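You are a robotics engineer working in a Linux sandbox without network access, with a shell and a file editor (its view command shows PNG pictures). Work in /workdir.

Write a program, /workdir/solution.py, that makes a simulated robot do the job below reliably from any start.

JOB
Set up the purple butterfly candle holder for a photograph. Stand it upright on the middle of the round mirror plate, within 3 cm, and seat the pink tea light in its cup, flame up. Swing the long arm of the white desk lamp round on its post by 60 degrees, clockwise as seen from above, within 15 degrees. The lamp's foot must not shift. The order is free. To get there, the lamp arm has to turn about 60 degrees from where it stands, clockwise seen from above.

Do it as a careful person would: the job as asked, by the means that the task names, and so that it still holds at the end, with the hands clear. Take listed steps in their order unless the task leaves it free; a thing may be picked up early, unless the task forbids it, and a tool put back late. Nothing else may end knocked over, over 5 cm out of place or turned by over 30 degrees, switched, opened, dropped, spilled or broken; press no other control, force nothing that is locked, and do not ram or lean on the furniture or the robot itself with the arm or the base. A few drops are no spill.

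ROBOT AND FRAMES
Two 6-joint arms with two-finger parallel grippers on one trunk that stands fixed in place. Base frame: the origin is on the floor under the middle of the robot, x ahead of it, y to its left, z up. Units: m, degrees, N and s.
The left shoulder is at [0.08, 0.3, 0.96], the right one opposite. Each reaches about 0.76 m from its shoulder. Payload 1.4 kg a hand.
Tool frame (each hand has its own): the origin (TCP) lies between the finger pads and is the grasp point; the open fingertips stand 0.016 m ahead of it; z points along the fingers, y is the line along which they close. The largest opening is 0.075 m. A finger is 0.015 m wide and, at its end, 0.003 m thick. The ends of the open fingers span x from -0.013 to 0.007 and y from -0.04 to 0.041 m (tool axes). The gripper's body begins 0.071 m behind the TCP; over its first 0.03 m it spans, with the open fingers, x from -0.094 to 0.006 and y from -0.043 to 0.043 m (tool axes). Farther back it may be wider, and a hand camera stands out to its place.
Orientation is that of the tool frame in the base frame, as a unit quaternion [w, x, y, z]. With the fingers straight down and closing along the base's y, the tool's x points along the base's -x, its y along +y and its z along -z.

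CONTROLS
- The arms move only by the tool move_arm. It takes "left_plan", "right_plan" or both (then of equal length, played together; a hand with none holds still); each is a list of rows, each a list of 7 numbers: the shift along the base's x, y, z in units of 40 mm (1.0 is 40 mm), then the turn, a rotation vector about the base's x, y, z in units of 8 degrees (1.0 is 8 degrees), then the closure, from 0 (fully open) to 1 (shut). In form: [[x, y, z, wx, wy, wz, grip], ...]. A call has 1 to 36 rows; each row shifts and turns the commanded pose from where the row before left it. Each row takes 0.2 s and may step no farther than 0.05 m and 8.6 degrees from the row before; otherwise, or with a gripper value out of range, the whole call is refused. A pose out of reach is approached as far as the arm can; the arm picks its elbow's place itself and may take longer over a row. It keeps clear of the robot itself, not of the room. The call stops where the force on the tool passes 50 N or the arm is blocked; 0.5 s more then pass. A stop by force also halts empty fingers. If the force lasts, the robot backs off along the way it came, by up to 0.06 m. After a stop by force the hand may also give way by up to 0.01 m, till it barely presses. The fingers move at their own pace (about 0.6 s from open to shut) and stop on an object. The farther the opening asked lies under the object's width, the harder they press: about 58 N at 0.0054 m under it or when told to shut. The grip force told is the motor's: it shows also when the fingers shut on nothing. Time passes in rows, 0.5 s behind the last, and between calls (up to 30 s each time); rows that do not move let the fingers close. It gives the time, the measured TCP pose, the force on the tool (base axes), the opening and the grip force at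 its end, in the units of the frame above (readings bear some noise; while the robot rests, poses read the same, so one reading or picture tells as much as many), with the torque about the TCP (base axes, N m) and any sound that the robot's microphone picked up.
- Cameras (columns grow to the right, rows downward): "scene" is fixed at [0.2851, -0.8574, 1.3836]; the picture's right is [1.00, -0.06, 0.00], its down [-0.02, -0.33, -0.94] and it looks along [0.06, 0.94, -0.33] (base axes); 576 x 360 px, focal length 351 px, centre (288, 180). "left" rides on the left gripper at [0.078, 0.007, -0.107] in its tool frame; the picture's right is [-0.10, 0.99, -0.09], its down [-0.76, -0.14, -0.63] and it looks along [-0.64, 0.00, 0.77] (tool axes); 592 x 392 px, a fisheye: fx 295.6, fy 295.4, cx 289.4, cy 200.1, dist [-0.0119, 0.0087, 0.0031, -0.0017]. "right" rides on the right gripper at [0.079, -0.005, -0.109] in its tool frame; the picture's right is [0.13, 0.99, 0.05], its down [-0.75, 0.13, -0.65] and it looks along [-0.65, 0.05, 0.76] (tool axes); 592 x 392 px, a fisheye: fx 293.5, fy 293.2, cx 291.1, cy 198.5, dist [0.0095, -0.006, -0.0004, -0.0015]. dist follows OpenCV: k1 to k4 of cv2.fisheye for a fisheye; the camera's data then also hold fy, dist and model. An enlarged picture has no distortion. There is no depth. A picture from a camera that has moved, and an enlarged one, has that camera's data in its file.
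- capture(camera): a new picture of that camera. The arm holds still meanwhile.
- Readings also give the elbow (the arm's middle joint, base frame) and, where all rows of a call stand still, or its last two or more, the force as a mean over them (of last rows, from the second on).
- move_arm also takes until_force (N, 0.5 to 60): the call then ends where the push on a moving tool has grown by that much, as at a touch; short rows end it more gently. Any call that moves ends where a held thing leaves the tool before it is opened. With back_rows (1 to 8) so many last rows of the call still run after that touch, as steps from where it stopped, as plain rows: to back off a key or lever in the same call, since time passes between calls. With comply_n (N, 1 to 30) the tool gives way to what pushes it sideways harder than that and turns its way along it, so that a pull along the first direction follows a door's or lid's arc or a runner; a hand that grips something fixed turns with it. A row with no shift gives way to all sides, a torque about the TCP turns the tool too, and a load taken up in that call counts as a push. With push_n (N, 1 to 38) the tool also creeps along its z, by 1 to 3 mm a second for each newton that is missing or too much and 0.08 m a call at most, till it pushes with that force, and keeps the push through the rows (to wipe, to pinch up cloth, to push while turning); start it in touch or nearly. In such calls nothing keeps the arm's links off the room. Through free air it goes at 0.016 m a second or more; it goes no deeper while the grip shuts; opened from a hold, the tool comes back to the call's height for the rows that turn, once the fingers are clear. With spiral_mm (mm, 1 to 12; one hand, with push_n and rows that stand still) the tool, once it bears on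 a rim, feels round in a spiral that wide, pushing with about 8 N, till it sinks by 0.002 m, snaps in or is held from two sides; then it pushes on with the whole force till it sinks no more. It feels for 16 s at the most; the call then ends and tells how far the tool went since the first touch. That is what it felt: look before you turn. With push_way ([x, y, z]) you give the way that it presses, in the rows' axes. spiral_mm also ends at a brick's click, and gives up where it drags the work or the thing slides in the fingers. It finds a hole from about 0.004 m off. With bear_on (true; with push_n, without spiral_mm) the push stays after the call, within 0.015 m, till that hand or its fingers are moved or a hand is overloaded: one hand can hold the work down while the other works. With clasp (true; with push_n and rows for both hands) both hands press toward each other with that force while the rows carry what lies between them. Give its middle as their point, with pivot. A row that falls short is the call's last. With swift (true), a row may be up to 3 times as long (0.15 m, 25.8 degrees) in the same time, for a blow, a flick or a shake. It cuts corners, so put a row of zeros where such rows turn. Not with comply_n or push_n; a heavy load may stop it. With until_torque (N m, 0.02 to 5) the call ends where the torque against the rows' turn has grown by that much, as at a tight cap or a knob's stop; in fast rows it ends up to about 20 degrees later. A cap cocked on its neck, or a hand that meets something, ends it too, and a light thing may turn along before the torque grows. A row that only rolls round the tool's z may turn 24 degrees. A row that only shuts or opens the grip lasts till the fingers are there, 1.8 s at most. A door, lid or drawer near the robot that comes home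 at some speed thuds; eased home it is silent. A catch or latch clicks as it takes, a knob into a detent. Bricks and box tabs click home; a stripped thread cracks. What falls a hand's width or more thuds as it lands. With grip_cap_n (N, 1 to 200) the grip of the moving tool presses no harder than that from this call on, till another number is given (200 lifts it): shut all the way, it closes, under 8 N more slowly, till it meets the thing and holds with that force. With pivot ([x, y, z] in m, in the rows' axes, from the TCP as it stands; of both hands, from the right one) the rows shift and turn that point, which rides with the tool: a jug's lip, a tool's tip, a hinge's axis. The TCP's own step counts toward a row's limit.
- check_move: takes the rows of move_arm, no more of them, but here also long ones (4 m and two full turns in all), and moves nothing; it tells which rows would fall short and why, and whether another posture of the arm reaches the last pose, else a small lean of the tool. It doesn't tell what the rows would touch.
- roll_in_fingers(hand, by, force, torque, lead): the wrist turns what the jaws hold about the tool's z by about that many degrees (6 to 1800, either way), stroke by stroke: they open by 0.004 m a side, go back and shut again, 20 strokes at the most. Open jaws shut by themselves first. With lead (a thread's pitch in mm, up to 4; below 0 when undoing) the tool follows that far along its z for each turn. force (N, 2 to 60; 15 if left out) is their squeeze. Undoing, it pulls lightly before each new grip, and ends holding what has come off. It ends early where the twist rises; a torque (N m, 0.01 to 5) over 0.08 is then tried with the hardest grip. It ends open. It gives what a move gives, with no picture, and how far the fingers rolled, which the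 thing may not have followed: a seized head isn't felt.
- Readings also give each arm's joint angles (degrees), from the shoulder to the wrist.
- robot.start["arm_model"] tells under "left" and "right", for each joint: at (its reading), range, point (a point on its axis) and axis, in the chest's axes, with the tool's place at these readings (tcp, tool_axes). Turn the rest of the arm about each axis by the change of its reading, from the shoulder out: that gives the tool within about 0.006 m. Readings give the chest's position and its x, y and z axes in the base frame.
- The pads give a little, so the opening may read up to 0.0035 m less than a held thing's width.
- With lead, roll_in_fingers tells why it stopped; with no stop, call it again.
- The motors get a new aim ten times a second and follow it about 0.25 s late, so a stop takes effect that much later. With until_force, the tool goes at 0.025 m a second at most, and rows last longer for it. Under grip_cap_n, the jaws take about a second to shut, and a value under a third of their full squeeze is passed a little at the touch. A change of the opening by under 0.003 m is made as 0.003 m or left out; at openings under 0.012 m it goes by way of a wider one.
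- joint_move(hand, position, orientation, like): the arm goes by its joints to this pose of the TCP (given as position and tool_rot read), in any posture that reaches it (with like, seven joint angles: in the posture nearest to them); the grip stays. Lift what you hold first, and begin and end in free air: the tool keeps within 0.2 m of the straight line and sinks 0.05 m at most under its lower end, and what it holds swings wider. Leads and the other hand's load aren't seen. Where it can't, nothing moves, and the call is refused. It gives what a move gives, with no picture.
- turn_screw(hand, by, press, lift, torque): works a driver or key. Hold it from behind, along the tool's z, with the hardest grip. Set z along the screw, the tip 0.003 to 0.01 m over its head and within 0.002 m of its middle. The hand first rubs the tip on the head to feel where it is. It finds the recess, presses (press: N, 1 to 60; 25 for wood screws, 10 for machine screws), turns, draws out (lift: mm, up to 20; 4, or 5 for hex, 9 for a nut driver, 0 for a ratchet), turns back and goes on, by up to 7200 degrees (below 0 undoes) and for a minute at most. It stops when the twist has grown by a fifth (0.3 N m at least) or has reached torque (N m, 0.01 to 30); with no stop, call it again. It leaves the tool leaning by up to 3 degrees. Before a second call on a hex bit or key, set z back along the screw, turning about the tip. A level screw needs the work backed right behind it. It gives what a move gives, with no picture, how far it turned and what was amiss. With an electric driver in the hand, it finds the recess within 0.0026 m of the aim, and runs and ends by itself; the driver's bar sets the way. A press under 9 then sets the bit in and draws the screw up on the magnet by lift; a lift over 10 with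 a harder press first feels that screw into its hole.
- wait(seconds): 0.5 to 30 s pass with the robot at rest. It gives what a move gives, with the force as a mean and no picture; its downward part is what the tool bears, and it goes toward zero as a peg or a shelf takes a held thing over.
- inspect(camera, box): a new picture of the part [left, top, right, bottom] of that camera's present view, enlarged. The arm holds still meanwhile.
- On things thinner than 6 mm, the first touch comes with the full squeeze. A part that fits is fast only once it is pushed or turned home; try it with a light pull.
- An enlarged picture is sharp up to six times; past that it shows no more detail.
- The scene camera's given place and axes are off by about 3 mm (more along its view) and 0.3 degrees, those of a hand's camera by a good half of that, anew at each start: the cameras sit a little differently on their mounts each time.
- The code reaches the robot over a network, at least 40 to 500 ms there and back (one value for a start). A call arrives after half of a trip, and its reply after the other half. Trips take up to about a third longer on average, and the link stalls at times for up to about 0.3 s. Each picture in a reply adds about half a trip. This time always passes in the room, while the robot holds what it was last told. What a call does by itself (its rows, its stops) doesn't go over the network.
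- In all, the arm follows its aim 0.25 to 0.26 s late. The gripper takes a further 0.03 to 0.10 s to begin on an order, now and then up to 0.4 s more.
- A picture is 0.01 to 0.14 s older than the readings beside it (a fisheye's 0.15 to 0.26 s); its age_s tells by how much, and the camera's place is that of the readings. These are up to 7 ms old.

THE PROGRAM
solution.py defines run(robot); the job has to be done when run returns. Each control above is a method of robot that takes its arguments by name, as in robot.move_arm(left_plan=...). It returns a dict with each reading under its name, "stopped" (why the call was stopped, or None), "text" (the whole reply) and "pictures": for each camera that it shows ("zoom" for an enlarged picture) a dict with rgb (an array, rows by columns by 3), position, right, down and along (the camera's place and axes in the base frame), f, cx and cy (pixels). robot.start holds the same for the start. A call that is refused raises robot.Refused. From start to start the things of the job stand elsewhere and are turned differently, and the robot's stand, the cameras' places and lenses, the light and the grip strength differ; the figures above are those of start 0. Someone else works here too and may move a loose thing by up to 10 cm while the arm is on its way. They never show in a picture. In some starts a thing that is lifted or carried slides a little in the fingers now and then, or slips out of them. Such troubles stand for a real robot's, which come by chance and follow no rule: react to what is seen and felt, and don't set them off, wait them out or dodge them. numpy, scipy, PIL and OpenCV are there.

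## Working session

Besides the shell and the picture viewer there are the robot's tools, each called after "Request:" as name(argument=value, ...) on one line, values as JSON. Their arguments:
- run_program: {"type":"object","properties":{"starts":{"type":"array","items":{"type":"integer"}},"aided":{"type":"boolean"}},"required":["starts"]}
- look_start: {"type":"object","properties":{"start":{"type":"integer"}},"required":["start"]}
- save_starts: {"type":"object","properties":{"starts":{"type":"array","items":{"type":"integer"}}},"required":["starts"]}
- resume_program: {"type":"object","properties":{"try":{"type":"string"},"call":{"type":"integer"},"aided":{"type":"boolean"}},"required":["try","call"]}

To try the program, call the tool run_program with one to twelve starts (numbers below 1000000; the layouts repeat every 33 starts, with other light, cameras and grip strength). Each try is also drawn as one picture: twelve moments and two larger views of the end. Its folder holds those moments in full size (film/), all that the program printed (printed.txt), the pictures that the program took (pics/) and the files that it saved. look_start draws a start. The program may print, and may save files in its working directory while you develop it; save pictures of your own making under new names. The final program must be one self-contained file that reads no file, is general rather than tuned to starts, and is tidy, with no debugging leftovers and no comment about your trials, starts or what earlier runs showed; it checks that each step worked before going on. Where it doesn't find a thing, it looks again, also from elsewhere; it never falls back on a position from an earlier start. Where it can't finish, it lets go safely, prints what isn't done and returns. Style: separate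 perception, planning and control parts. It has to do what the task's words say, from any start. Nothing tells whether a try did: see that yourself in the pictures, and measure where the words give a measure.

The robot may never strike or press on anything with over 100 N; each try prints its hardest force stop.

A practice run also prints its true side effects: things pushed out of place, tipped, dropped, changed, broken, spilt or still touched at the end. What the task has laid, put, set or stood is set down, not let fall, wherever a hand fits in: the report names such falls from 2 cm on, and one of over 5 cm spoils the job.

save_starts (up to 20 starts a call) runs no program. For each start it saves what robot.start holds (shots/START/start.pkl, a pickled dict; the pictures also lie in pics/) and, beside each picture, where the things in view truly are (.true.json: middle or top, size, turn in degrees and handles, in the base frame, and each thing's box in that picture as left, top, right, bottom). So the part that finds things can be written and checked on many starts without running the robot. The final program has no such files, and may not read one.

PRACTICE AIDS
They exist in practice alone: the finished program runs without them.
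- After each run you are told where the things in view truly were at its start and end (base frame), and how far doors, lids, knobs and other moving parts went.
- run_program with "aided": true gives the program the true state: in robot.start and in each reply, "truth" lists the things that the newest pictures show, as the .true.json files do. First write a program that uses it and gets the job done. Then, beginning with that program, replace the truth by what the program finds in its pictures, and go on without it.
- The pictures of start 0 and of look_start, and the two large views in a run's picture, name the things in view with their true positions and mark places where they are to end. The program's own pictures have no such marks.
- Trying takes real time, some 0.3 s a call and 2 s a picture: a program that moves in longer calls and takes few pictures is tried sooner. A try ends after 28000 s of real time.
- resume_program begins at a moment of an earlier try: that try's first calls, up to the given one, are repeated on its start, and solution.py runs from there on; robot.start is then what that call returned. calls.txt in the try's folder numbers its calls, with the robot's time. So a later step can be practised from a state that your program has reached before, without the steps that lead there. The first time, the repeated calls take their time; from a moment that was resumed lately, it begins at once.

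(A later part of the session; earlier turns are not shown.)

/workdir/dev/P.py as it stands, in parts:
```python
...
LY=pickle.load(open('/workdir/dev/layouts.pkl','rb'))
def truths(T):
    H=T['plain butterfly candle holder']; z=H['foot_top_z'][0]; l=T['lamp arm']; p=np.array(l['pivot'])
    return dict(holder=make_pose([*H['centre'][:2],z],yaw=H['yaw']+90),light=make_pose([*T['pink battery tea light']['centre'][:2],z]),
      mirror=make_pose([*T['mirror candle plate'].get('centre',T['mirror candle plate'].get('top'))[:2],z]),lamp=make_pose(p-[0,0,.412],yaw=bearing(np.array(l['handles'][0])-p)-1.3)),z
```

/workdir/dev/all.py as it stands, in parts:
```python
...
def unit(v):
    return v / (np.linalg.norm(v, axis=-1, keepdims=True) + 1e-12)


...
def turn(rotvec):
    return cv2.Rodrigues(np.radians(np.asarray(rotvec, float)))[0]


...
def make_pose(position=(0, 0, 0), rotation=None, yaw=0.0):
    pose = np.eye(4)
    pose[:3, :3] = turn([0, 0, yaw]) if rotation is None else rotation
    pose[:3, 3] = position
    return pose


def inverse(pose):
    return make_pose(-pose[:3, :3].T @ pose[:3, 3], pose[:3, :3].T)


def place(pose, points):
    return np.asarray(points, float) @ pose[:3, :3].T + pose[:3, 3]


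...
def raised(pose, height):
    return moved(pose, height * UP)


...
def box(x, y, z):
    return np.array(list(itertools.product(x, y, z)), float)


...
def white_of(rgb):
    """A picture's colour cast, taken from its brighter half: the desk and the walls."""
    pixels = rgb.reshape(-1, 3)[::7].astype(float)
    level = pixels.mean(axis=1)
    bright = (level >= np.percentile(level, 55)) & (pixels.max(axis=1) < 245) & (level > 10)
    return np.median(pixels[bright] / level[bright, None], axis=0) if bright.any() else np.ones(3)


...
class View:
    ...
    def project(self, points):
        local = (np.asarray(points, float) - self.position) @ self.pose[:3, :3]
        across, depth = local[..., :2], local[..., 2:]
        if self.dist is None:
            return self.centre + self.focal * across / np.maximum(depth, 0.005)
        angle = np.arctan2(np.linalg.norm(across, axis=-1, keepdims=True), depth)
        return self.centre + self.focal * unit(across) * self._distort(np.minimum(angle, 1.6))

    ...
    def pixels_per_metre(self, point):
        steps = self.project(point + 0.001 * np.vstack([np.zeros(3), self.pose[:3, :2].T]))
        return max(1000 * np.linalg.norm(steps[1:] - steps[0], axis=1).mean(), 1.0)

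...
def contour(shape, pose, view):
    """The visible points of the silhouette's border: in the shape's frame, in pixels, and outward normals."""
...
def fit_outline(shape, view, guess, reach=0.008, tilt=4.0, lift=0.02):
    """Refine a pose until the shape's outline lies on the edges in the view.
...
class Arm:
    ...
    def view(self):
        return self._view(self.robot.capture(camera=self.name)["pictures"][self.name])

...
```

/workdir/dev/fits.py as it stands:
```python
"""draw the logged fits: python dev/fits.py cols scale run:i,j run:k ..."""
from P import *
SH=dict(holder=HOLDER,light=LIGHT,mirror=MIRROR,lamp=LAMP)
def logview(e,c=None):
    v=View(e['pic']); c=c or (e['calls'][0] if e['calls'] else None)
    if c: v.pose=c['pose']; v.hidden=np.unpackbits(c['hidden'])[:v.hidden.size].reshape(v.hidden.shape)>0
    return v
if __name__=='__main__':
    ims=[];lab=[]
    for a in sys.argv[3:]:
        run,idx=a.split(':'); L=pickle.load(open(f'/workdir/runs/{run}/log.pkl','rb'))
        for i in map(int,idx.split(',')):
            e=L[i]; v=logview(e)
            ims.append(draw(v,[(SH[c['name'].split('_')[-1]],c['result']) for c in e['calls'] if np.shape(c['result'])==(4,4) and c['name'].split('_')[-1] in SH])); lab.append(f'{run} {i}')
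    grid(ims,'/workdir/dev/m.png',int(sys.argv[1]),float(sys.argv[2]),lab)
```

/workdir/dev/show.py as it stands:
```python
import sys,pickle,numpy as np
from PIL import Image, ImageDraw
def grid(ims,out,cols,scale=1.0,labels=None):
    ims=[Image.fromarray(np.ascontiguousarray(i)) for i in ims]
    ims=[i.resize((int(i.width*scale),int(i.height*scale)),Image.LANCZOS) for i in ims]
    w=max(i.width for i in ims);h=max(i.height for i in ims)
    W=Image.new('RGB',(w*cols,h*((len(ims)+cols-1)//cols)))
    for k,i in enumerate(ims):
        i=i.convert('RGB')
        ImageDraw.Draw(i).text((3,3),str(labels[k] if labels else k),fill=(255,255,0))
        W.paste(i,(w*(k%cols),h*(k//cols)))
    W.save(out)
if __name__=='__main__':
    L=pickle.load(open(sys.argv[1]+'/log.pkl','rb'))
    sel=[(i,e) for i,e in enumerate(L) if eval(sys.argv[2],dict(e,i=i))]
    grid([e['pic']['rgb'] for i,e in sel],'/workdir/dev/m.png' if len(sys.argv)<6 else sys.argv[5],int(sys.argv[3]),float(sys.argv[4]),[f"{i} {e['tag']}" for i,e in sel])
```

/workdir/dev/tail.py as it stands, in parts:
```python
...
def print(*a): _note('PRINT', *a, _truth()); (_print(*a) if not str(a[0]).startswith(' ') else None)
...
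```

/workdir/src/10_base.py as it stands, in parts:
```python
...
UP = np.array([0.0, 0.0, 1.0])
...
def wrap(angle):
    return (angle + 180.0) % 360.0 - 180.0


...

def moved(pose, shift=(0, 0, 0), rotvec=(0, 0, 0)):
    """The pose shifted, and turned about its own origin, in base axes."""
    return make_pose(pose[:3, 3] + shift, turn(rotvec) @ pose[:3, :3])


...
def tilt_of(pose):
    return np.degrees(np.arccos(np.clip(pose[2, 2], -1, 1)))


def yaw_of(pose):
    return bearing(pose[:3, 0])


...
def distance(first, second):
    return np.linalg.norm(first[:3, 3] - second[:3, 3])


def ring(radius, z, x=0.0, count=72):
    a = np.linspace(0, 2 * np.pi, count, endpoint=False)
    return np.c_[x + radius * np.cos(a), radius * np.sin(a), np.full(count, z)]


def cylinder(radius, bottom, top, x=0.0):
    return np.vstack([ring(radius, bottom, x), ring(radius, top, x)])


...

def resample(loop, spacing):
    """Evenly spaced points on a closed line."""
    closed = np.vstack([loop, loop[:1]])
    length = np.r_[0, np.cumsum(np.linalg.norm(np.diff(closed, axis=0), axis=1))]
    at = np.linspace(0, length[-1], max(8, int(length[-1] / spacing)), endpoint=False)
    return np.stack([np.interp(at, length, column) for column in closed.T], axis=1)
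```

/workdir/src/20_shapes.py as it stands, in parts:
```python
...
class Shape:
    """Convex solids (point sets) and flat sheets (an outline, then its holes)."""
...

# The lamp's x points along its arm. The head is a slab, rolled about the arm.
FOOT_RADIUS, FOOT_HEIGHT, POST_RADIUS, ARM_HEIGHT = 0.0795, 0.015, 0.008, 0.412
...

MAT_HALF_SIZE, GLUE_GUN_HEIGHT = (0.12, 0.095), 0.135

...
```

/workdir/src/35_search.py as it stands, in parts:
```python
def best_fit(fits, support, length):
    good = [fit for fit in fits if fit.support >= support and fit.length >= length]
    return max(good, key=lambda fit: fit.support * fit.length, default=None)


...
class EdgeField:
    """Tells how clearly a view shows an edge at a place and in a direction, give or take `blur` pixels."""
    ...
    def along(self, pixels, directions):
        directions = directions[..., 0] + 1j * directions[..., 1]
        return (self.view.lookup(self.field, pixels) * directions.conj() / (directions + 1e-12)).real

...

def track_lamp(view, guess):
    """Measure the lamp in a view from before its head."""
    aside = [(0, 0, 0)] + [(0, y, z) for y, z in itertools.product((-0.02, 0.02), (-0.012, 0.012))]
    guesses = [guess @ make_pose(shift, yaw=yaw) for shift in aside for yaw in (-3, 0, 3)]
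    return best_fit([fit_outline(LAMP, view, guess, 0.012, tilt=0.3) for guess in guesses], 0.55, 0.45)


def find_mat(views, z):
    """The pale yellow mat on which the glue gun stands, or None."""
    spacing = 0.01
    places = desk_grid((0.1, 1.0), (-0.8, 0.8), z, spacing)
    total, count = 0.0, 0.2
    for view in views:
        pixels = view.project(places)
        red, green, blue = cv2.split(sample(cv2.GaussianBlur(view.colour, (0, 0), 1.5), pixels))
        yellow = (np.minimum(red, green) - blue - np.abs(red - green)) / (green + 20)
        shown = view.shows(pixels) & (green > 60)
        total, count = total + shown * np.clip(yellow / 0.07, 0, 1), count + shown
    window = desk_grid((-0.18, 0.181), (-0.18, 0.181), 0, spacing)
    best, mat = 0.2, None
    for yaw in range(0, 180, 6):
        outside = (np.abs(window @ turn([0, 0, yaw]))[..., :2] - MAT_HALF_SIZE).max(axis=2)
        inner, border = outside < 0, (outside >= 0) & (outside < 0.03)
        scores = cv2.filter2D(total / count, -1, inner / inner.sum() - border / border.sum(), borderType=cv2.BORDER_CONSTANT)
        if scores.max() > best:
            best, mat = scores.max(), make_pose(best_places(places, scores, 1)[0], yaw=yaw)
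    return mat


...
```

Request:
run_program(starts=[7,9,10,12,3], aided=true)

```text
start 7: the program ran to its end; ended at 23 s after 17 calls; force stops 0; side effects: none; picture: runs/016_start7/film.png
truly, at the start (base frame, m): plain butterfly candle holder middle [0.263, -0.187, 0.814], turned -88.0 degrees; mirror candle plate top [0.348, -0.01, 0.764], turned -134.0 degrees; pink battery tea light middle [0.345, 0.21, 0.779], turned 34.0 degrees; plain holder cup top [0.271, -0.187, 0.765], turned -80.0 degrees; lamp arm middle [0.698, -0.17, 1.173], turned to 50.0 degrees (shut -60.0, open 60.0); hot glue stick middle [0.513, 0.279, 0.765], turned 150.0 degrees; hot glue stick middle [0.526, 0.315, 0.764], turned 130.0 degrees; glue gun charger middle [0.542, -0.145, 0.771], turned -41.0 degrees; hot glue stick middle [0.473, -0.086, 0.766], turned -108.0 degrees; hot glue stick middle [0.467, -0.083, 0.766], turned -108.0 degrees; hot glue stick middle [0.453, -0.076, 0.766], turned -109.0 degrees; glue stick tray middle [0.466, -0.078, 0.769], turned -113.0 degrees; glue gun charger cord middle [0.642, -0.24, 0.77]; hot glue stick middle [0.569, 0.09, 0.874], turned 28.0 degrees; glue gun switch middle [0.587, 0.099, 0.894], slid to 0.0 (shut 0.0, open 0.007); silicone glue mat middle [0.6, 0.147, 0.762], turned -69.0 degrees
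truly, at the end (base frame, m): plain butterfly candle holder middle [0.263, -0.187, 0.814], turned -88.0 degrees; mirror candle plate top [0.348, -0.01, 0.764], turned -134.0 degrees; pink battery tea light middle [0.345, 0.21, 0.779], turned 34.0 degrees; plain holder cup top [0.271, -0.187, 0.765], turned -80.0 degrees; lamp arm middle [0.698, -0.17, 1.173], turned to 50.0 degrees (shut -60.0, open 60.0); hot glue stick middle [0.513, 0.279, 0.765], turned 150.0 degrees; hot glue stick middle [0.526, 0.315, 0.764], turned 130.0 degrees; glue gun charger middle [0.542, -0.145, 0.771], turned -41.0 degrees; glue gun charger plug middle [0.709, -0.294, 0.773], turned -94.0 degrees; hot glue stick middle [0.473, -0.086, 0.766], turned -108.0 degrees; hot glue stick middle [0.467, -0.083, 0.766], turned -108.0 degrees; glue stick tray middle [0.466, -0.078, 0.769], turned -113.0 degrees; hot glue stick middle [0.453, -0.076, 0.766], turned -109.0 degrees; glue gun switch middle [0.587, 0.099, 0.894], slid to 0.0 (shut 0.0, open 0.007); hot glue stick middle [0.569, 0.09, 0.874], turned 28.0 degrees; mirror candle plate middle [0.348, -0.01, 0.762], turned -134.0 degrees
truly, parts that move: lamp arm turns from -60 (shut) to 60 (open) degrees: 50 at the start, 50 to 50 on the way, 50 at the end; glue gun switch slides from 0 (shut) to 7 (open) mm: 0 at the start, 0 to 0 on the way, 0 at the end; glue gun trigger slides from 0 (shut) to 8 (open) mm: -0 at the start, -0 to -0 on the way, -0 at the end

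start 9: the program ran to its end; ended at 28 s after 17 calls; force stops 0; side effects: none; picture: runs/016_start9/film.png
truly, at the start (base frame, m): plain butterfly candle holder middle [0.29, -0.258, 0.815], turned -96.0 degrees; mirror candle plate top [0.284, -0.032, 0.764], turned -106.0 degrees; pink battery tea light middle [0.339, 0.122, 0.78], turned 4.0 degrees; plain holder cup top [0.298, -0.259, 0.765], turned -88.0 degrees; lamp arm middle [0.731, -0.121, 1.173], turned to 50.0 degrees (shut -60.0, open 60.0); hot glue stick middle [0.539, 0.253, 0.766], turned 128.0 degrees; hot glue stick middle [0.562, 0.315, 0.766], turned 102.0 degrees; hot glue stick middle [0.545, 0.149, 0.874], turned -11.0 degrees; glue gun switch middle [0.565, 0.145, 0.894], slid to 0.0 (shut 0.0, open 0.007); hot glue stick middle [0.487, -0.106, 0.767], turned -85.0 degrees; cordless glue gun middle [0.602, 0.137, 0.827], turned -11.0 degrees; hot glue stick middle [0.499, -0.107, 0.767], turned -85.0 degrees; glue gun trigger middle [0.584, 0.141, 0.839], slid to -0.0 (shut 0.0, open 0.008); glue stick tray middle [0.5, -0.105, 0.771], turned -85.0 degrees; hot glue stick middle [0.512, -0.108, 0.767], turned -85.0 degrees; silicone glue mat middle [0.606, 0.174, 0.762], turned -109.0 degrees
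truly, at the end (base frame, m): plain butterfly candle holder middle [0.29, -0.258, 0.815], turned -96.0 degrees; mirror candle plate top [0.284, -0.032, 0.764], turned -106.0 degrees; pink battery tea light middle [0.339, 0.122, 0.78], turned 4.0 degrees; plain holder cup top [0.298, -0.259, 0.765], turned -88.0 degrees; lamp arm middle [0.731, -0.121, 1.173], turned to 50.0 degrees (shut -60.0, open 60.0); hot glue stick middle [0.545, 0.149, 0.874], turned -11.0 degrees; hot glue stick middle [0.539, 0.253, 0.766], turned 128.0 degrees; glue gun charger cord middle [0.668, -0.2, 0.77]; glue gun switch middle [0.565, 0.145, 0.894], slid to 0.0 (shut 0.0, open 0.007); hot glue stick middle [0.512, -0.108, 0.767], turned -85.0 degrees; glue gun charger plug middle [0.752, -0.243, 0.773], turned -89.0 degrees; hot glue stick middle [0.499, -0.107, 0.767], turned -85.0 degrees; glue stick tray middle [0.5, -0.105, 0.771], turned -85.0 degrees; glue gun charger middle [0.621, -0.074, 0.772], turned -98.0 degrees; hot glue stick middle [0.487, -0.106, 0.767], turned -85.0 degrees; cordless glue gun middle [0.602, 0.137, 0.827], turned -11.0 degrees
truly, parts that move: lamp arm turns from -60 (shut) to 60 (open) degrees: 50 at the start, 50 to 50 on the way, 50 at the end; glue gun switch slides from 0 (shut) to 7 (open) mm: 0 at the start, 0 to 0 on the way, 0 at the end; glue gun trigger slides from 0 (shut) to 8 (open) mm: -0 at the start, -0 to -0 on the way, -0 at the end

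start 10: the program ran to its end; ended at 29 s after 17 calls; force stops 0; side effects: none; picture: runs/016_start10/film.png
truly, at the start (base frame, m): plain butterfly candle holder middle [0.234, -0.216, 0.811], turned -104.0 degrees; mirror candle plate top [0.241, 0.079, 0.76], turned -136.0 degrees; pink battery tea light middle [0.409, 0.256, 0.775], turned -29.0 degrees; plain holder cup top [0.242, -0.218, 0.761], turned -96.0 degrees; lamp arm middle [0.665, -0.119, 1.169], turned to 50.0 degrees (shut -60.0, open 60.0); hot glue stick middle [0.516, 0.356, 0.761], turned 130.0 degrees; hot glue stick middle [0.538, 0.188, 0.87], turned -15.0 degrees; glue gun switch middle [0.557, 0.183, 0.89], slid to 0.0 (shut 0.0, open 0.007); hot glue stick middle [0.542, 0.375, 0.761], turned 144.0 degrees; cordless glue gun middle [0.594, 0.174, 0.822], turned -15.0 degrees; glue gun trigger middle [0.576, 0.178, 0.835], slid to -0.0 (shut 0.0, open 0.008); silicone glue mat middle [0.6, 0.21, 0.758], turned -112.0 degrees; glue gun charger cord middle [0.614, -0.182, 0.766]; glue gun charger plug middle [0.674, -0.243, 0.769], turned -94.0 degrees; mirror candle plate middle [0.241, 0.079, 0.758], turned -136.0 degrees; hot glue stick middle [0.436, -0.012, 0.762], turned -98.0 degrees
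truly, at the end (base frame, m): plain butterfly candle holder middle [0.234, -0.216, 0.811], turned -104.0 degrees; mirror candle plate top [0.241, 0.079, 0.76], turned -136.0 degrees; pink battery tea light middle [0.409, 0.256, 0.775], turned -29.0 degrees; plain holder cup top [0.242, -0.218, 0.761], turned -96.0 degrees; lamp arm middle [0.665, -0.119, 1.169], turned to 50.0 degrees (shut -60.0, open 60.0); mirror candle plate middle [0.241, 0.079, 0.758], turned -136.0 degrees; hot glue stick middle [0.538, 0.188, 0.87], turned -15.0 degrees; hot glue stick middle [0.516, 0.356, 0.761], turned 130.0 degrees; glue gun switch middle [0.557, 0.183, 0.89], slid to 0.0 (shut 0.0, open 0.007); hot glue stick middle [0.542, 0.375, 0.761], turned 144.0 degrees; glue gun charger cord middle [0.614, -0.182, 0.766]; glue gun charger plug middle [0.674, -0.243, 0.769], turned -94.0 degrees; glue gun trigger middle [0.576, 0.178, 0.835], slid to -0.0 (shut 0.0, open 0.008); cordless glue gun middle [0.594, 0.174, 0.822], turned -15.0 degrees; spray paint button middle [0.868, -0.461, 1.041], slid to -0.0 (shut 0.0, open 0.002); glue gun charger middle [0.61, -0.039, 0.767], turned -109.0 degrees
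truly, parts that move: lamp arm turns from -60 (shut) to 60 (open) degrees: 50 at the start, 50 to 50 on the way, 50 at the end; glue gun switch slides from 0 (shut) to 7 (open) mm: 0 at the start, 0 to 0 on the way, 0 at the end; glue gun trigger slides from 0 (shut) to 8 (open) mm: -0 at the start, -0 to -0 on the way, -0 at the end; spray paint button slides from 0 (shut) to 2 (open) mm: -0 at the start, -0 to -0 on the way, -0 at the end

start 12: the program ran to its end; ended at 26 s after 17 calls; force stops 0; side effects: none; picture: runs/016_start12/film.png
truly, at the start (base frame, m): plain butterfly candle holder middle [0.341, -0.179, 0.806], turned -100.0 degrees; mirror candle plate top [0.246, 0.026, 0.755], turned -174.0 degrees; pink battery tea light middle [0.248, 0.215, 0.771], turned -72.0 degrees; plain holder cup top [0.349, -0.181, 0.756], turned -92.0 degrees; lamp arm middle [0.675, 0.008, 1.164], turned to 50.0 degrees (shut -60.0, open 60.0); hot glue stick middle [0.503, 0.251, 0.865], turned 49.0 degrees; glue gun switch middle [0.516, 0.266, 0.885], slid to 0.0 (shut 0.0, open 0.007); glue gun trigger middle [0.529, 0.281, 0.83], slid to -0.0 (shut 0.0, open 0.008); cordless glue gun middle [0.541, 0.295, 0.818], turned 49.0 degrees; hot glue stick middle [0.391, 0.378, 0.757], turned 79.0 degrees; silicone glue mat middle [0.512, 0.316, 0.753], turned -49.0 degrees; hot glue stick middle [0.463, 0.443, 0.757], turned 113.0 degrees; hot glue stick middle [0.403, 0.113, 0.758], turned -140.0 degrees; glue stick tray middle [0.412, 0.102, 0.761], turned -140.0 degrees; hot glue stick middle [0.41, 0.101, 0.758], turned -140.0 degrees; hot glue stick middle [0.417, 0.09, 0.758], turned -140.0 degrees
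truly, at the end (base frame, m): plain butterfly candle holder middle [0.341, -0.179, 0.806], turned -100.0 degrees; mirror candle plate top [0.246, 0.026, 0.755], turned -174.0 degrees; pink battery tea light middle [0.248, 0.215, 0.771], turned -72.0 degrees; plain holder cup top [0.349, -0.181, 0.756], turned -92.0 degrees; lamp arm middle [0.675, 0.008, 1.164], turned to 50.0 degrees (shut -60.0, open 60.0); hot glue stick middle [0.391, 0.378, 0.757], turned 79.0 degrees; glue gun switch middle [0.516, 0.266, 0.885], slid to 0.0 (shut 0.0, open 0.007); hot glue stick middle [0.503, 0.251, 0.865], turned 49.0 degrees; glue gun trigger middle [0.529, 0.281, 0.83], slid to -0.0 (shut 0.0, open 0.008); hot glue stick middle [0.463, 0.443, 0.757], turned 113.0 degrees; cordless glue gun middle [0.541, 0.295, 0.818], turned 49.0 degrees; silicone glue mat middle [0.512, 0.316, 0.753], turned -49.0 degrees; hot glue stick middle [0.403, 0.113, 0.758], turned -140.0 degrees; hot glue stick middle [0.41, 0.101, 0.758], turned -140.0 degrees; glue stick tray middle [0.412, 0.102, 0.761], turned -140.0 degrees; glue gun charger cord middle [0.617, -0.077, 0.761]
truly, parts that move: lamp arm turns from -60 (shut) to 60 (open) degrees: 50 at the start, 50 to 50 on the way, 50 at the end; glue gun switch slides from 0 (shut) to 7 (open) mm: 0 at the start, 0 to 0 on the way, 0 at the end; glue gun trigger slides from 0 (shut) to 8 (open) mm: -0 at the start, -0 to -0 on the way, -0 at the end

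start 3: the program ran to its end; ended at 22 s after 17 calls; force stops 0; side effects: none; picture: runs/016_start3/film.png
truly, at the start (base frame, m): plain butterfly candle holder middle [0.46, 0.102, 0.815], turned -58.0 degrees; mirror candle plate top [0.29, 0.302, 0.764], turned -119.0 degrees; pink battery tea light middle [0.212, 0.389, 0.78], turned -99.0 degrees; plain holder cup top [0.467, 0.107, 0.765], turned -50.0 degrees; lamp arm middle [0.666, 0.385, 1.173], turned to 50.0 degrees (shut -60.0, open 60.0); hot glue stick middle [0.426, 0.268, 0.767], turned -61.0 degrees; glue stick tray middle [0.437, 0.274, 0.77], turned -61.0 degrees; hot glue stick middle [0.438, 0.272, 0.767], turned -61.0 degrees; hot glue stick middle [0.45, 0.276, 0.767], turned -61.0 degrees; hot glue stick middle [0.391, 0.463, 0.874], turned 67.0 degrees; mirror candle plate middle [0.29, 0.302, 0.763], turned -119.0 degrees; glue gun charger middle [0.532, 0.293, 0.772], turned -37.0 degrees; glue gun switch middle [0.399, 0.482, 0.894], slid to 0.0 (shut 0.0, open 0.007); cordless glue gun middle [0.414, 0.517, 0.827], turned 67.0 degrees; silicone glue mat middle [0.379, 0.527, 0.762], turned -31.0 degrees; glue gun charger cord middle [0.667, 0.268, 0.77]
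truly, at the end (base frame, m): plain butterfly candle holder middle [0.46, 0.102, 0.815], turned -58.0 degrees; mirror candle plate top [0.29, 0.302, 0.764], turned -119.0 degrees; pink battery tea light middle [0.212, 0.389, 0.78], turned -99.0 degrees; plain holder cup top [0.467, 0.107, 0.765], turned -50.0 degrees; lamp arm middle [0.666, 0.385, 1.173], turned to 50.0 degrees (shut -60.0, open 60.0); glue gun charger cord middle [0.667, 0.268, 0.77]; glue gun charger middle [0.532, 0.293, 0.772], turned -37.0 degrees; glue gun charger plug middle [0.76, 0.305, 0.773], turned -49.0 degrees; spray paint button middle [1.03, 0.265, 1.045], slid to -0.0 (shut 0.0, open 0.002); hot glue stick middle [0.45, 0.276, 0.767], turned -61.0 degrees; hot glue stick middle [0.438, 0.272, 0.767], turned -61.0 degrees; glue stick tray middle [0.437, 0.274, 0.77], turned -61.0 degrees; hot glue stick middle [0.426, 0.268, 0.767], turned -61.0 degrees; hot glue stick middle [0.391, 0.463, 0.874], turned 67.0 degrees
truly, parts that move: lamp arm turns from -60 (shut) to 60 (open) degrees: 50 at the start, 50 to 50 on the way, 50 at the end; glue gun switch slides from 0 (shut) to 7 (open) mm: 0 at the start, 0 to 0 on the way, 0 at the end; glue gun trigger slides from 0 (shut) to 8 (open) mm: -0 at the start, -0 to -0 on the way, -0 at the end; spray paint button slides from 0 (shut) to 2 (open) mm: -0 at the start, -0 to -0 on the way, -0 at the end
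```

```bash
cd /workdir/dev && python fits.py 4 0.55 016_start7:7,9 016_start9:7,9 016_start10:7,9 016_start12:7,9 016_start3:7,9,6,8
```

```text
(no output)
```

View /workdir/dev/m.png

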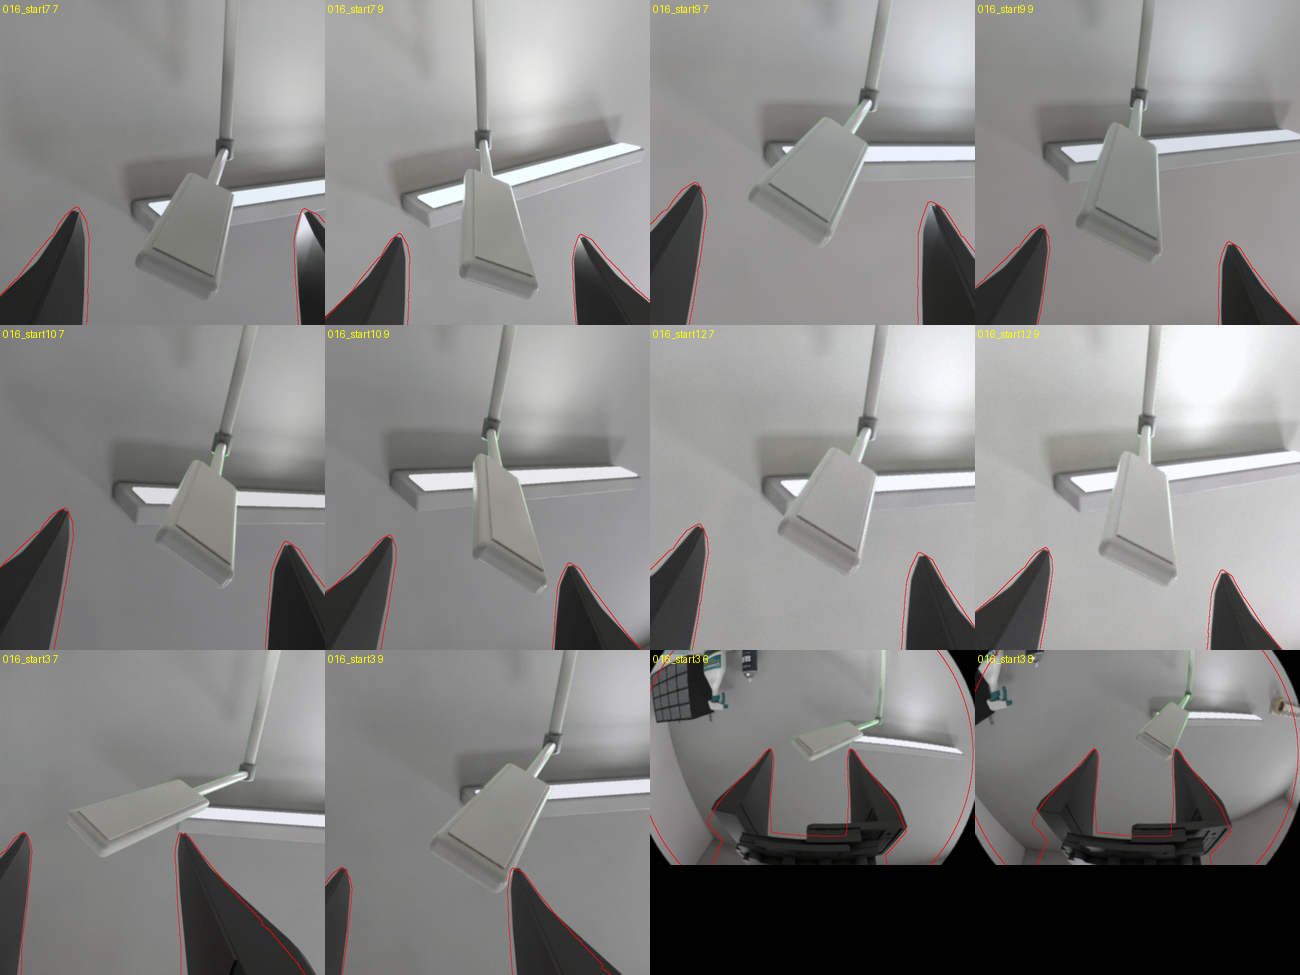

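```bash
cd /workdir/dev && python - <<'EOF'
from P import *
ims=[]
for run,i in (('016_start7',9),('016_start9',7),('016_start3',7),('016_start10',9)):
    L=pickle.load(open(f'/workdir/runs/{run}/log.pkl','rb')); im=L[i]['pic']['rgb'].astype(float)
    ims.append(np.clip((im-70)*1.9,0,255).astype(np.uint8))
grid(ims,'m.png',2,1); print(L[9]['truth']['lamp arm']); print(LY[0]['lamp arm'])
EOF
```

```text
{'name': 'lamp arm', 'centre': [0.665, -0.119, 1.169], 'handles': [[0.63, -0.139, 1.176]], 'moves': 'turns', 'axis': [0.0, 0.0, 1.0], 'pivot': [0.858, -0.006, 1.169], 'now': 50.0, 'shut_open': [-60.0, 60.0]}
{'name': 'lamp arm', 'centre': [0.7, 0.011, 1.17], 'handles': [[0.669, -0.015, 1.177]], 'moves': 'turns', 'axis': [0.0, 0.0, 1.0], 'pivot': [0.872, 0.153, 1.17], 'now': 50.0, 'shut_open': [-60.0, 60.0], 'box': [401, 136, 494, 170]}
```

View /workdir/dev/m.png

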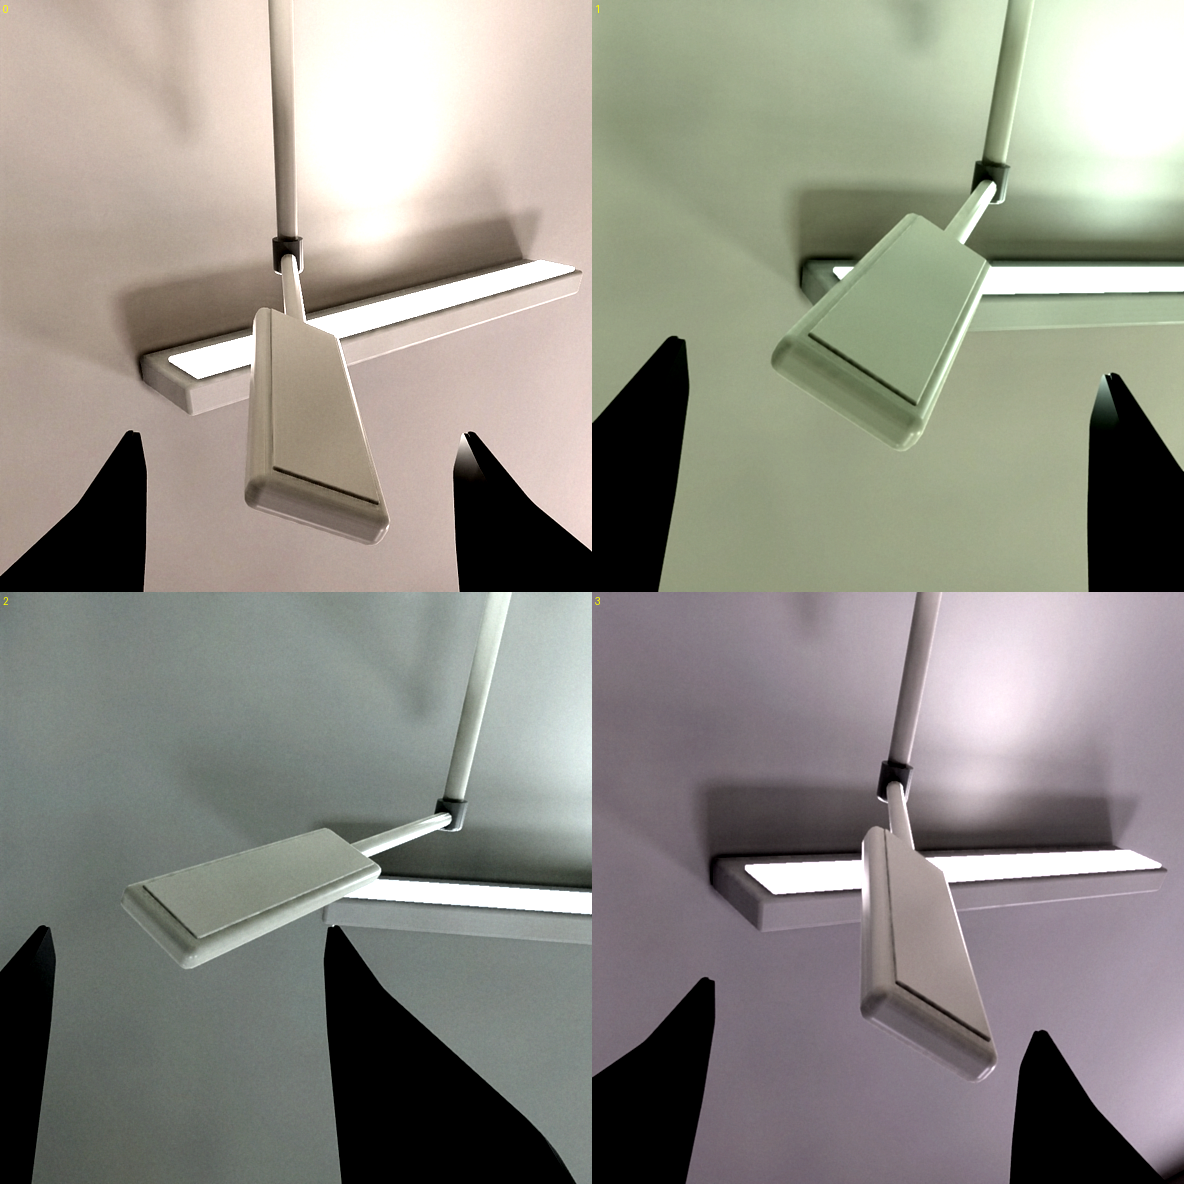

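```bash
cd /workdir/dev && cat > t17.py <<'EOF'
from fits import *
D=[('016_start7',9,(288,255),(282,0),[(273,466),(378,502)],[(254,320),(262,308),(338,338),(389,518),(386,537),(373,544),(320,530),(255,510),(245,497),(249,410),(365,430)]),
('016_start9',7,(399,182),(427,0),[(217,334),(325,404)],[(181,352),(181,370),(240,411),(303,449),(329,436),(364,350),(398,265),(360,237),(320,214),(250,283)]),
('016_start3',7,(452,222),(499,0),[(144,295),(197,347)],[(126,296),(122,313),(150,343),(185,376),(280,332),(380,282),(355,259),(327,236),(230,265)]),
('016_start10',9,(303,188),(336,0),[(304,389),(398,447)],[(271,242),(280,235),(350,280),(380,375),(404,465),(386,490),(330,456),(270,413),(270,320)])]
V=[];T=[]
for run,i,*_ in D:
    e=pickle.load(open(f'/workdir/runs/{run}/log.pkl','rb'))[i]; V.append(logview(e)); T.append(raised(truths(e['truth'])[0]['lamp'],.412))
sph=unit(np.array([p for p in itertools.product((-1,-.4,0,.4,1),repeat=3) if max(map(abs,p))==1]))
def res(x):
    a,b,w,t,r,roll,pe,pw,pz=x[:9]; R=turn([roll,0,0]); out=[(a+b)/2-264]
    head=((box((a+r,b-r),(-w+r,w-r),(-t+r,t-r))[:,None]+r*sph).reshape(-1,3)/1000)@R.T
    for k,(v,T0,d) in enumerate(zip(V,T,D)):
        e=x[9+6*k:15+6*k]; c=make_pose(v.position); P_=c@make_pose(e[:3]/1000,turn(e[3:]))@inverse(c)@T0
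        out+=[*(e[:3]/6),*(e[3:]/2)]
        out+=list(v.project(P_[:3,3])-d[2]); p=v.project(place(P_,[[0,0,0],[0,0,-.2]])); n=unit(p[1]-p[0])[::-1]*[1,-1]; out.append((d[3]-p[0])@n)
        q=v.project(place(P_,np.array([[pe,pw,pz],[pe,-pw,pz]])/1000@R.T)); out+=list((q[np.argsort(q[:,0])]-d[4]).ravel())
        h=cv2.convexHull(v.project(place(P_,head)).astype(np.float32)); out+=[cv2.pointPolygonTest(h,tuple(map(float,u)),True) for u in d[5]]
    return np.array(out)
s=least_squares(res,np.r_[174,354,25,7,4,-24,344,20,-8,np.zeros(24)],diff_step=None,jac=lambda x:np.stack([(res(x+.05*e)-res(x-.05*e))/.1 for e in np.eye(33)],1))
print(s.x[:9].round(1),np.sqrt((s.fun**2).mean())); print(s.x[9:].reshape(4,6).round(1))
for v,T0 in zip(V,T): print(v.pixels_per_metre(T0[:3,3]))
EOF
python t17.py
```

```text
[175.5 354.2  24.7   2.6   4.2 -23.7 344.8  18.8  -7.4] 0.9220421050250206
[[ -5.4 -12.9  12.4   0.   -4.    1. ]
 [  3.4 -10.1   2.3   1.5   0.3   0.8]
 [  9.5  -5.9   1.7   1.3   0.4   2.5]
 [ -0.7 -12.    3.2   1.    0.3   1.2]]
1311.9619338601751
1478.8281051734912
1155.138108909753
1330.360998519268
```

```bash
cd /workdir && python - <<'EOF'
p='/workdir/src/20_shapes.py'; s=open(p).read()
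old=s[s.index("# The lamp's x points"):s.index('MAT_HALF_SIZE, GLUE')]
new='''# The lamp's x points along its arm. The head is a rounded slab, rolled about the arm, with a panel under it.
FOOT_RADIUS, FOOT_HEIGHT, POST_RADIUS, ARM_HEIGHT = 0.0795, 0.015, 0.008, 0.412
HEAD_START, HEAD_END, HEAD_HALF_WIDTH = 0.174, 0.354, 0.025
ARM_FRAME = make_pose(ARM_HEIGHT * UP, turn([-24, 0, 0]))
HEAD = place(ARM_FRAME, rounded_box((HEAD_START, HEAD_END), (-HEAD_HALF_WIDTH, HEAD_HALF_WIDTH), (-0.006, 0.006), 0.004))
PANEL = place(ARM_FRAME, box((HEAD_START + 0.009, HEAD_END - 0.009), (-0.019, 0.019), (-0.0075,)))
LAMP_ARM = Shape([place(ARM_FRAME, cylinder(0.006, 0, HEAD_START)[:, ::-1]), HEAD], spacing=0.004)
LAMP = Shape([np.vstack([cylinder(FOOT_RADIUS, 0, FOOT_HEIGHT - 0.004), ring(FOOT_RADIUS - 0.004, FOOT_HEIGHT)]),
              cylinder(POST_RADIUS, FOOT_HEIGHT, ARM_HEIGHT), cylinder(0.011, ARM_HEIGHT - 0.011, ARM_HEIGHT + 0.011),
              *LAMP_ARM.solids], spacing=0.004)
LAMP_FROM_BELOW = replace(LAMP, details=[Shape([PANEL], spacing=0.004)])

'''
s=s.replace(old,new); open(p,'w').write(s)
p='/workdir/src/10_base.py'; s=open(p).read()
s=s.replace('''def resample(''','''def rounded_box(x, y, z, radius):
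    corners = box(*np.add([x, y, z], [radius, -radius]))
    return (corners[:, None] + radius * unit(box(*[(-1, 0, 1)] * 3))).reshape(-1, 3)


def resample(''')
s=s.replace('''def moved(pose''','''def place_each(poses, points):
    return np.einsum("nij,kj->nki", poses[:, :3, :3], points) + poses[:, None, :3, 3]


def moved(pose''')
open(p,'w').write(s)
p='/workdir/src/35_search.py'; s=open(p).read()
old=s[s.index('def track_lamp'):s.index('def find_mat')]
new='''def track_lamp(view, guess):
    """Measure the lamp in a view from below its head, trying many poses that are scattered round the guess."""
    scatter = np.random.default_rng(0).normal(size=(4000, 6)) * [0.015, 0.015, 0.015, 2.5, 2.5, 3.5]
    changes = np.tile(np.eye(4), (len(scatter), 1, 1))
    changes[:, :3, 3], changes[:, :3, :3] = scatter[:, :3], Rotation.from_rotvec(scatter[:, 3:], degrees=True).as_matrix()
    head = make_pose(HEAD.mean(axis=0))
    poses = guess @ head @ changes @ inverse(head)
    points, _, normals = contour(LAMP, guess, view)
    scores = EdgeField(view, 5.0).along(view.project(place_each(poses, points)), normals[:, ::-1] * [1, -1]).sum(axis=1)
    fits = [fit_outline(LAMP_FROM_BELOW, view, pose, 0.008, tilt=2.0) for pose in poses[np.argsort(-scores)[:16]]]
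    return best_fit([fit for fit in fits if distance(fit.pose @ head, guess @ head) < 0.05 and tilt_of(fit.pose) < 8], 0.6, 0.6)


'''
s=s.replace(old,new); open(p,'w').write(s)
EOF
cd dev && cat > t18.py <<'EOF'
from fits import *
rng=np.random.default_rng(1); H=[.33,0,.412]
for s in (7,9,10,12,3):
    L=pickle.load(open(f'/workdir/runs/016_start{s}/log.pkl','rb'))
    for i in (7,9):
        e=L[i]; v=logview(e); T=truths(e['truth'])[0]['lamp']; g=e['calls'][0]['args'][0]; row=[]
        for k in range(4):
            gg=g if k==0 else moved(g,rng.normal(size=3)*.008,[0,0,rng.normal()*1.5]); t=time.time(); f=track_lamp(v,gg)
            row.append('None' if f is None else '%s y%.1f t%.0f s%.2f'%((1000*(place(inverse(T),place(f.pose,H))-H)).round().astype(int),wrap(yaw_of(f.pose)-yaw_of(T)),tilt_of(f.pose),f.support))
        print(s,i,' | '.join(row),'%.1fs'%(time.time()-t))
EOF
python t18.py
```

```text
7 7 [16  3 29] y0.8 t4 s0.95 | [16  3 29] y0.9 t4 s0.95 | [16  3 29] y0.9 t4 s0.95 | [16  3 29] y0.9 t4 s0.95 1.0s
7 9 [15  2 24] y0.9 t4 s0.93 | [14  2 25] y0.9 t4 s0.93 | [15  2 24] y0.9 t4 s0.92 | [15  2 24] y0.9 t4 s0.93 1.1s
9 7 [3 9 3] y0.8 t2 s0.94 | [3 9 3] y0.8 t2 s0.95 | [3 9 3] y0.8 t2 s0.93 | [3 9 3] y0.8 t2 s0.94 1.0s
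9 9 [0 8 4] y1.0 t2 s0.93 | [0 8 4] y1.0 t2 s0.92 | [0 8 4] y1.0 t2 s0.92 | [2 8 3] y1.0 t2 s0.91 1.0s
10 7 [1 8 8] y1.1 t2 s0.88 | [1 8 8] y1.1 t2 s0.88 | [1 8 8] y1.1 t2 s0.88 | [1 8 8] y1.1 t2 s0.88 1.0s
10 9 [8 8 4] y1.1 t2 s0.93 | [6 8 6] y1.0 t1 s0.93 | [6 7 6] y1.0 t1 s0.93 | [8 8 4] y1.2 t2 s0.94 0.9s
12 7 [-1  7  1] y1.7 t2 s0.87 | [0 7 1] y1.7 t2 s0.85 | [-1  7  1] y1.7 t2 s0.88 | [-4  7  3] y1.9 t3 s0.86 1.1s
12 9 [-4  7  2] y1.2 t2 s0.87 | [-2  7  2] y1.1 t2 s0.87 | [-5  7  2] y1.1 t2 s0.87 | [-4  7  2] y1.2 t2 s0.87 1.1s
3 7 [3 0 0] y1.7 t2 s0.92 | [3 0 0] y1.6 t2 s0.92 | [3 0 0] y1.6 t2 s0.92 | [3 0 0] y1.7 t2 s0.92 1.1s
3 9 [3 0 1] y2.2 t2 s0.95 | [3 0 1] y2.2 t2 s0.95 | [3 0 1] y2.2 t2 s0.94 | [3 0 0] y2.2 t2 s0.95 0.9s
```

```bash
cd /workdir/dev && grep -h "track_light.*None\|off" ../runs/014_start0/trace.txt ../runs/014_start4/trace.txt | cut -c1-120 | head -40; python fits.py 3 0.7 014_start6:27,28,29,30,31,22
```

```text
  102      track_light 18 0.1s None
  130 PRINT    off [ 2.7 -1.   8.1] free 13.1 sup 0.77 len 0.31 TRUE [ 0.   1.  14.4] tilt 1
  133 PRINT    off [ 0.7 -0.5  3.4] free 13.2 sup 0.70 len 0.28 TRUE [-2.   1.   9.4] tilt 1
  135 PRINT    off [-0.2 -0.8  1. ] free 13.2 sup 0.70 len 0.28 TRUE [-3.   1.   7.4] tilt 1
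  137      track_light 33 0.1s None
  192 PRINT    off [-2.1  2.2 14.3] free 5.3 sup 0.72 len 0.29 TRUE [-1.   3.  15.4] tilt 1
  194 PRINT    off [ 1.8 -1.1  9.2] free 5.2 sup 0.71 len 0.30 TRUE [ 2.  -1.  10.4] tilt 1
  196 PRINT    off [-0.1 -0.3  4.6] free 5.5 sup 0.70 len 0.29 TRUE [0.  0.  5.4] tilt 1
  198      track_light 52 0.1s None
  252      track_light 65 0.1s None
   92      track_light 18 0.1s None
  106      track_light 21 0.1s None
  148 PRINT    off [-3.5  6.4 13.7] free 7.0 sup 0.63 len 0.26 TRUE [-4.   6.  15.4] tilt 1
  150 PRINT    off [ 3.6 -0.2  5.7] free 11.9 sup 0.62 len 0.27 TRUE [-1.   2.  12.4] tilt 1
  151 PRINT    off [-0.5  0.2  0.3] free 11.8 sup 0.63 len 0.28 TRUE [-4.   2.   7.4] tilt 1
  153 PRINT    off [ 0.4 -0.3  0.7] free 11.6 sup 0.63 len 0.28 TRUE [-4.   1.   6.4] tilt 1
  154 PRINT    off [ 2.1 -1.7  0.3] free 11.5 sup 0.61 len 0.27 TRUE [-2.   0.   6.4] tilt 1
  155      track_light 44 0.1s None
```

View /workdir/dev/m.png

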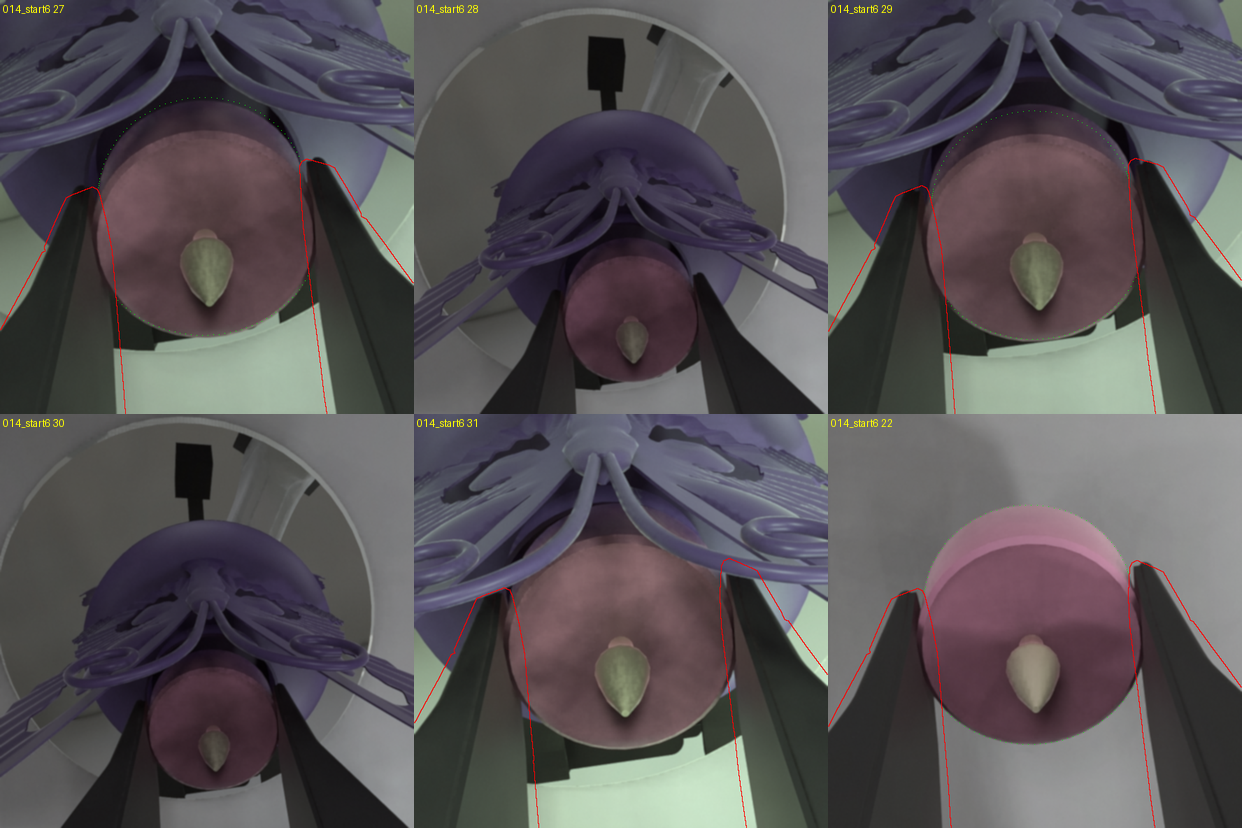

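```bash
cd /workdir/dev && python - <<'EOF'
from P import *
for s in (0,1,3,7,12):
    T=LY[s]; m=T['silicone glue mat']; M=make_pose(m['centre'],yaw=m['yaw']); g=T['cordless glue gun']; G=make_pose(g['centre'],yaw=g['yaw'])
    print(s,(1000*place(inverse(M)@G,[[-.108,0,0],[-.076,.023,0],[-.076,-.023,0],[.076,.023,0],[.076,-.023,0]])[:,:2]).round().tolist())
# colour casts and white estimates
import glob
rows=[]
for f in sorted(glob.glob('/workdir/runs/0*/log.pkl')):
    L=pickle.load(open(f,'rb'))
    for e in L:
        if e.get('box') is None and e['pic']['rgb'].shape[0]!=592: w=white_of(e['pic']['rgb']); rows.append((w.max()-w.min())/w.max())
print(np.percentile(rows,[50,90,99,100]))
EOF
```

```text
0 [[49.0, -100.0], [22.0, -71.0], [68.0, -65.0], [3.0, 80.0], [49.0, 86.0]]
1 [[51.0, -99.0], [23.0, -71.0], [69.0, -64.0], [2.0, 80.0], [48.0, 86.0]]
3 [[50.0, -97.0], [23.0, -69.0], [69.0, -63.0], [2.0, 82.0], [47.0, 88.0]]Traceback (most recent call last):
  File "<stdin>", line 3, in <module>
KeyError: 'cordless glue gun'
```

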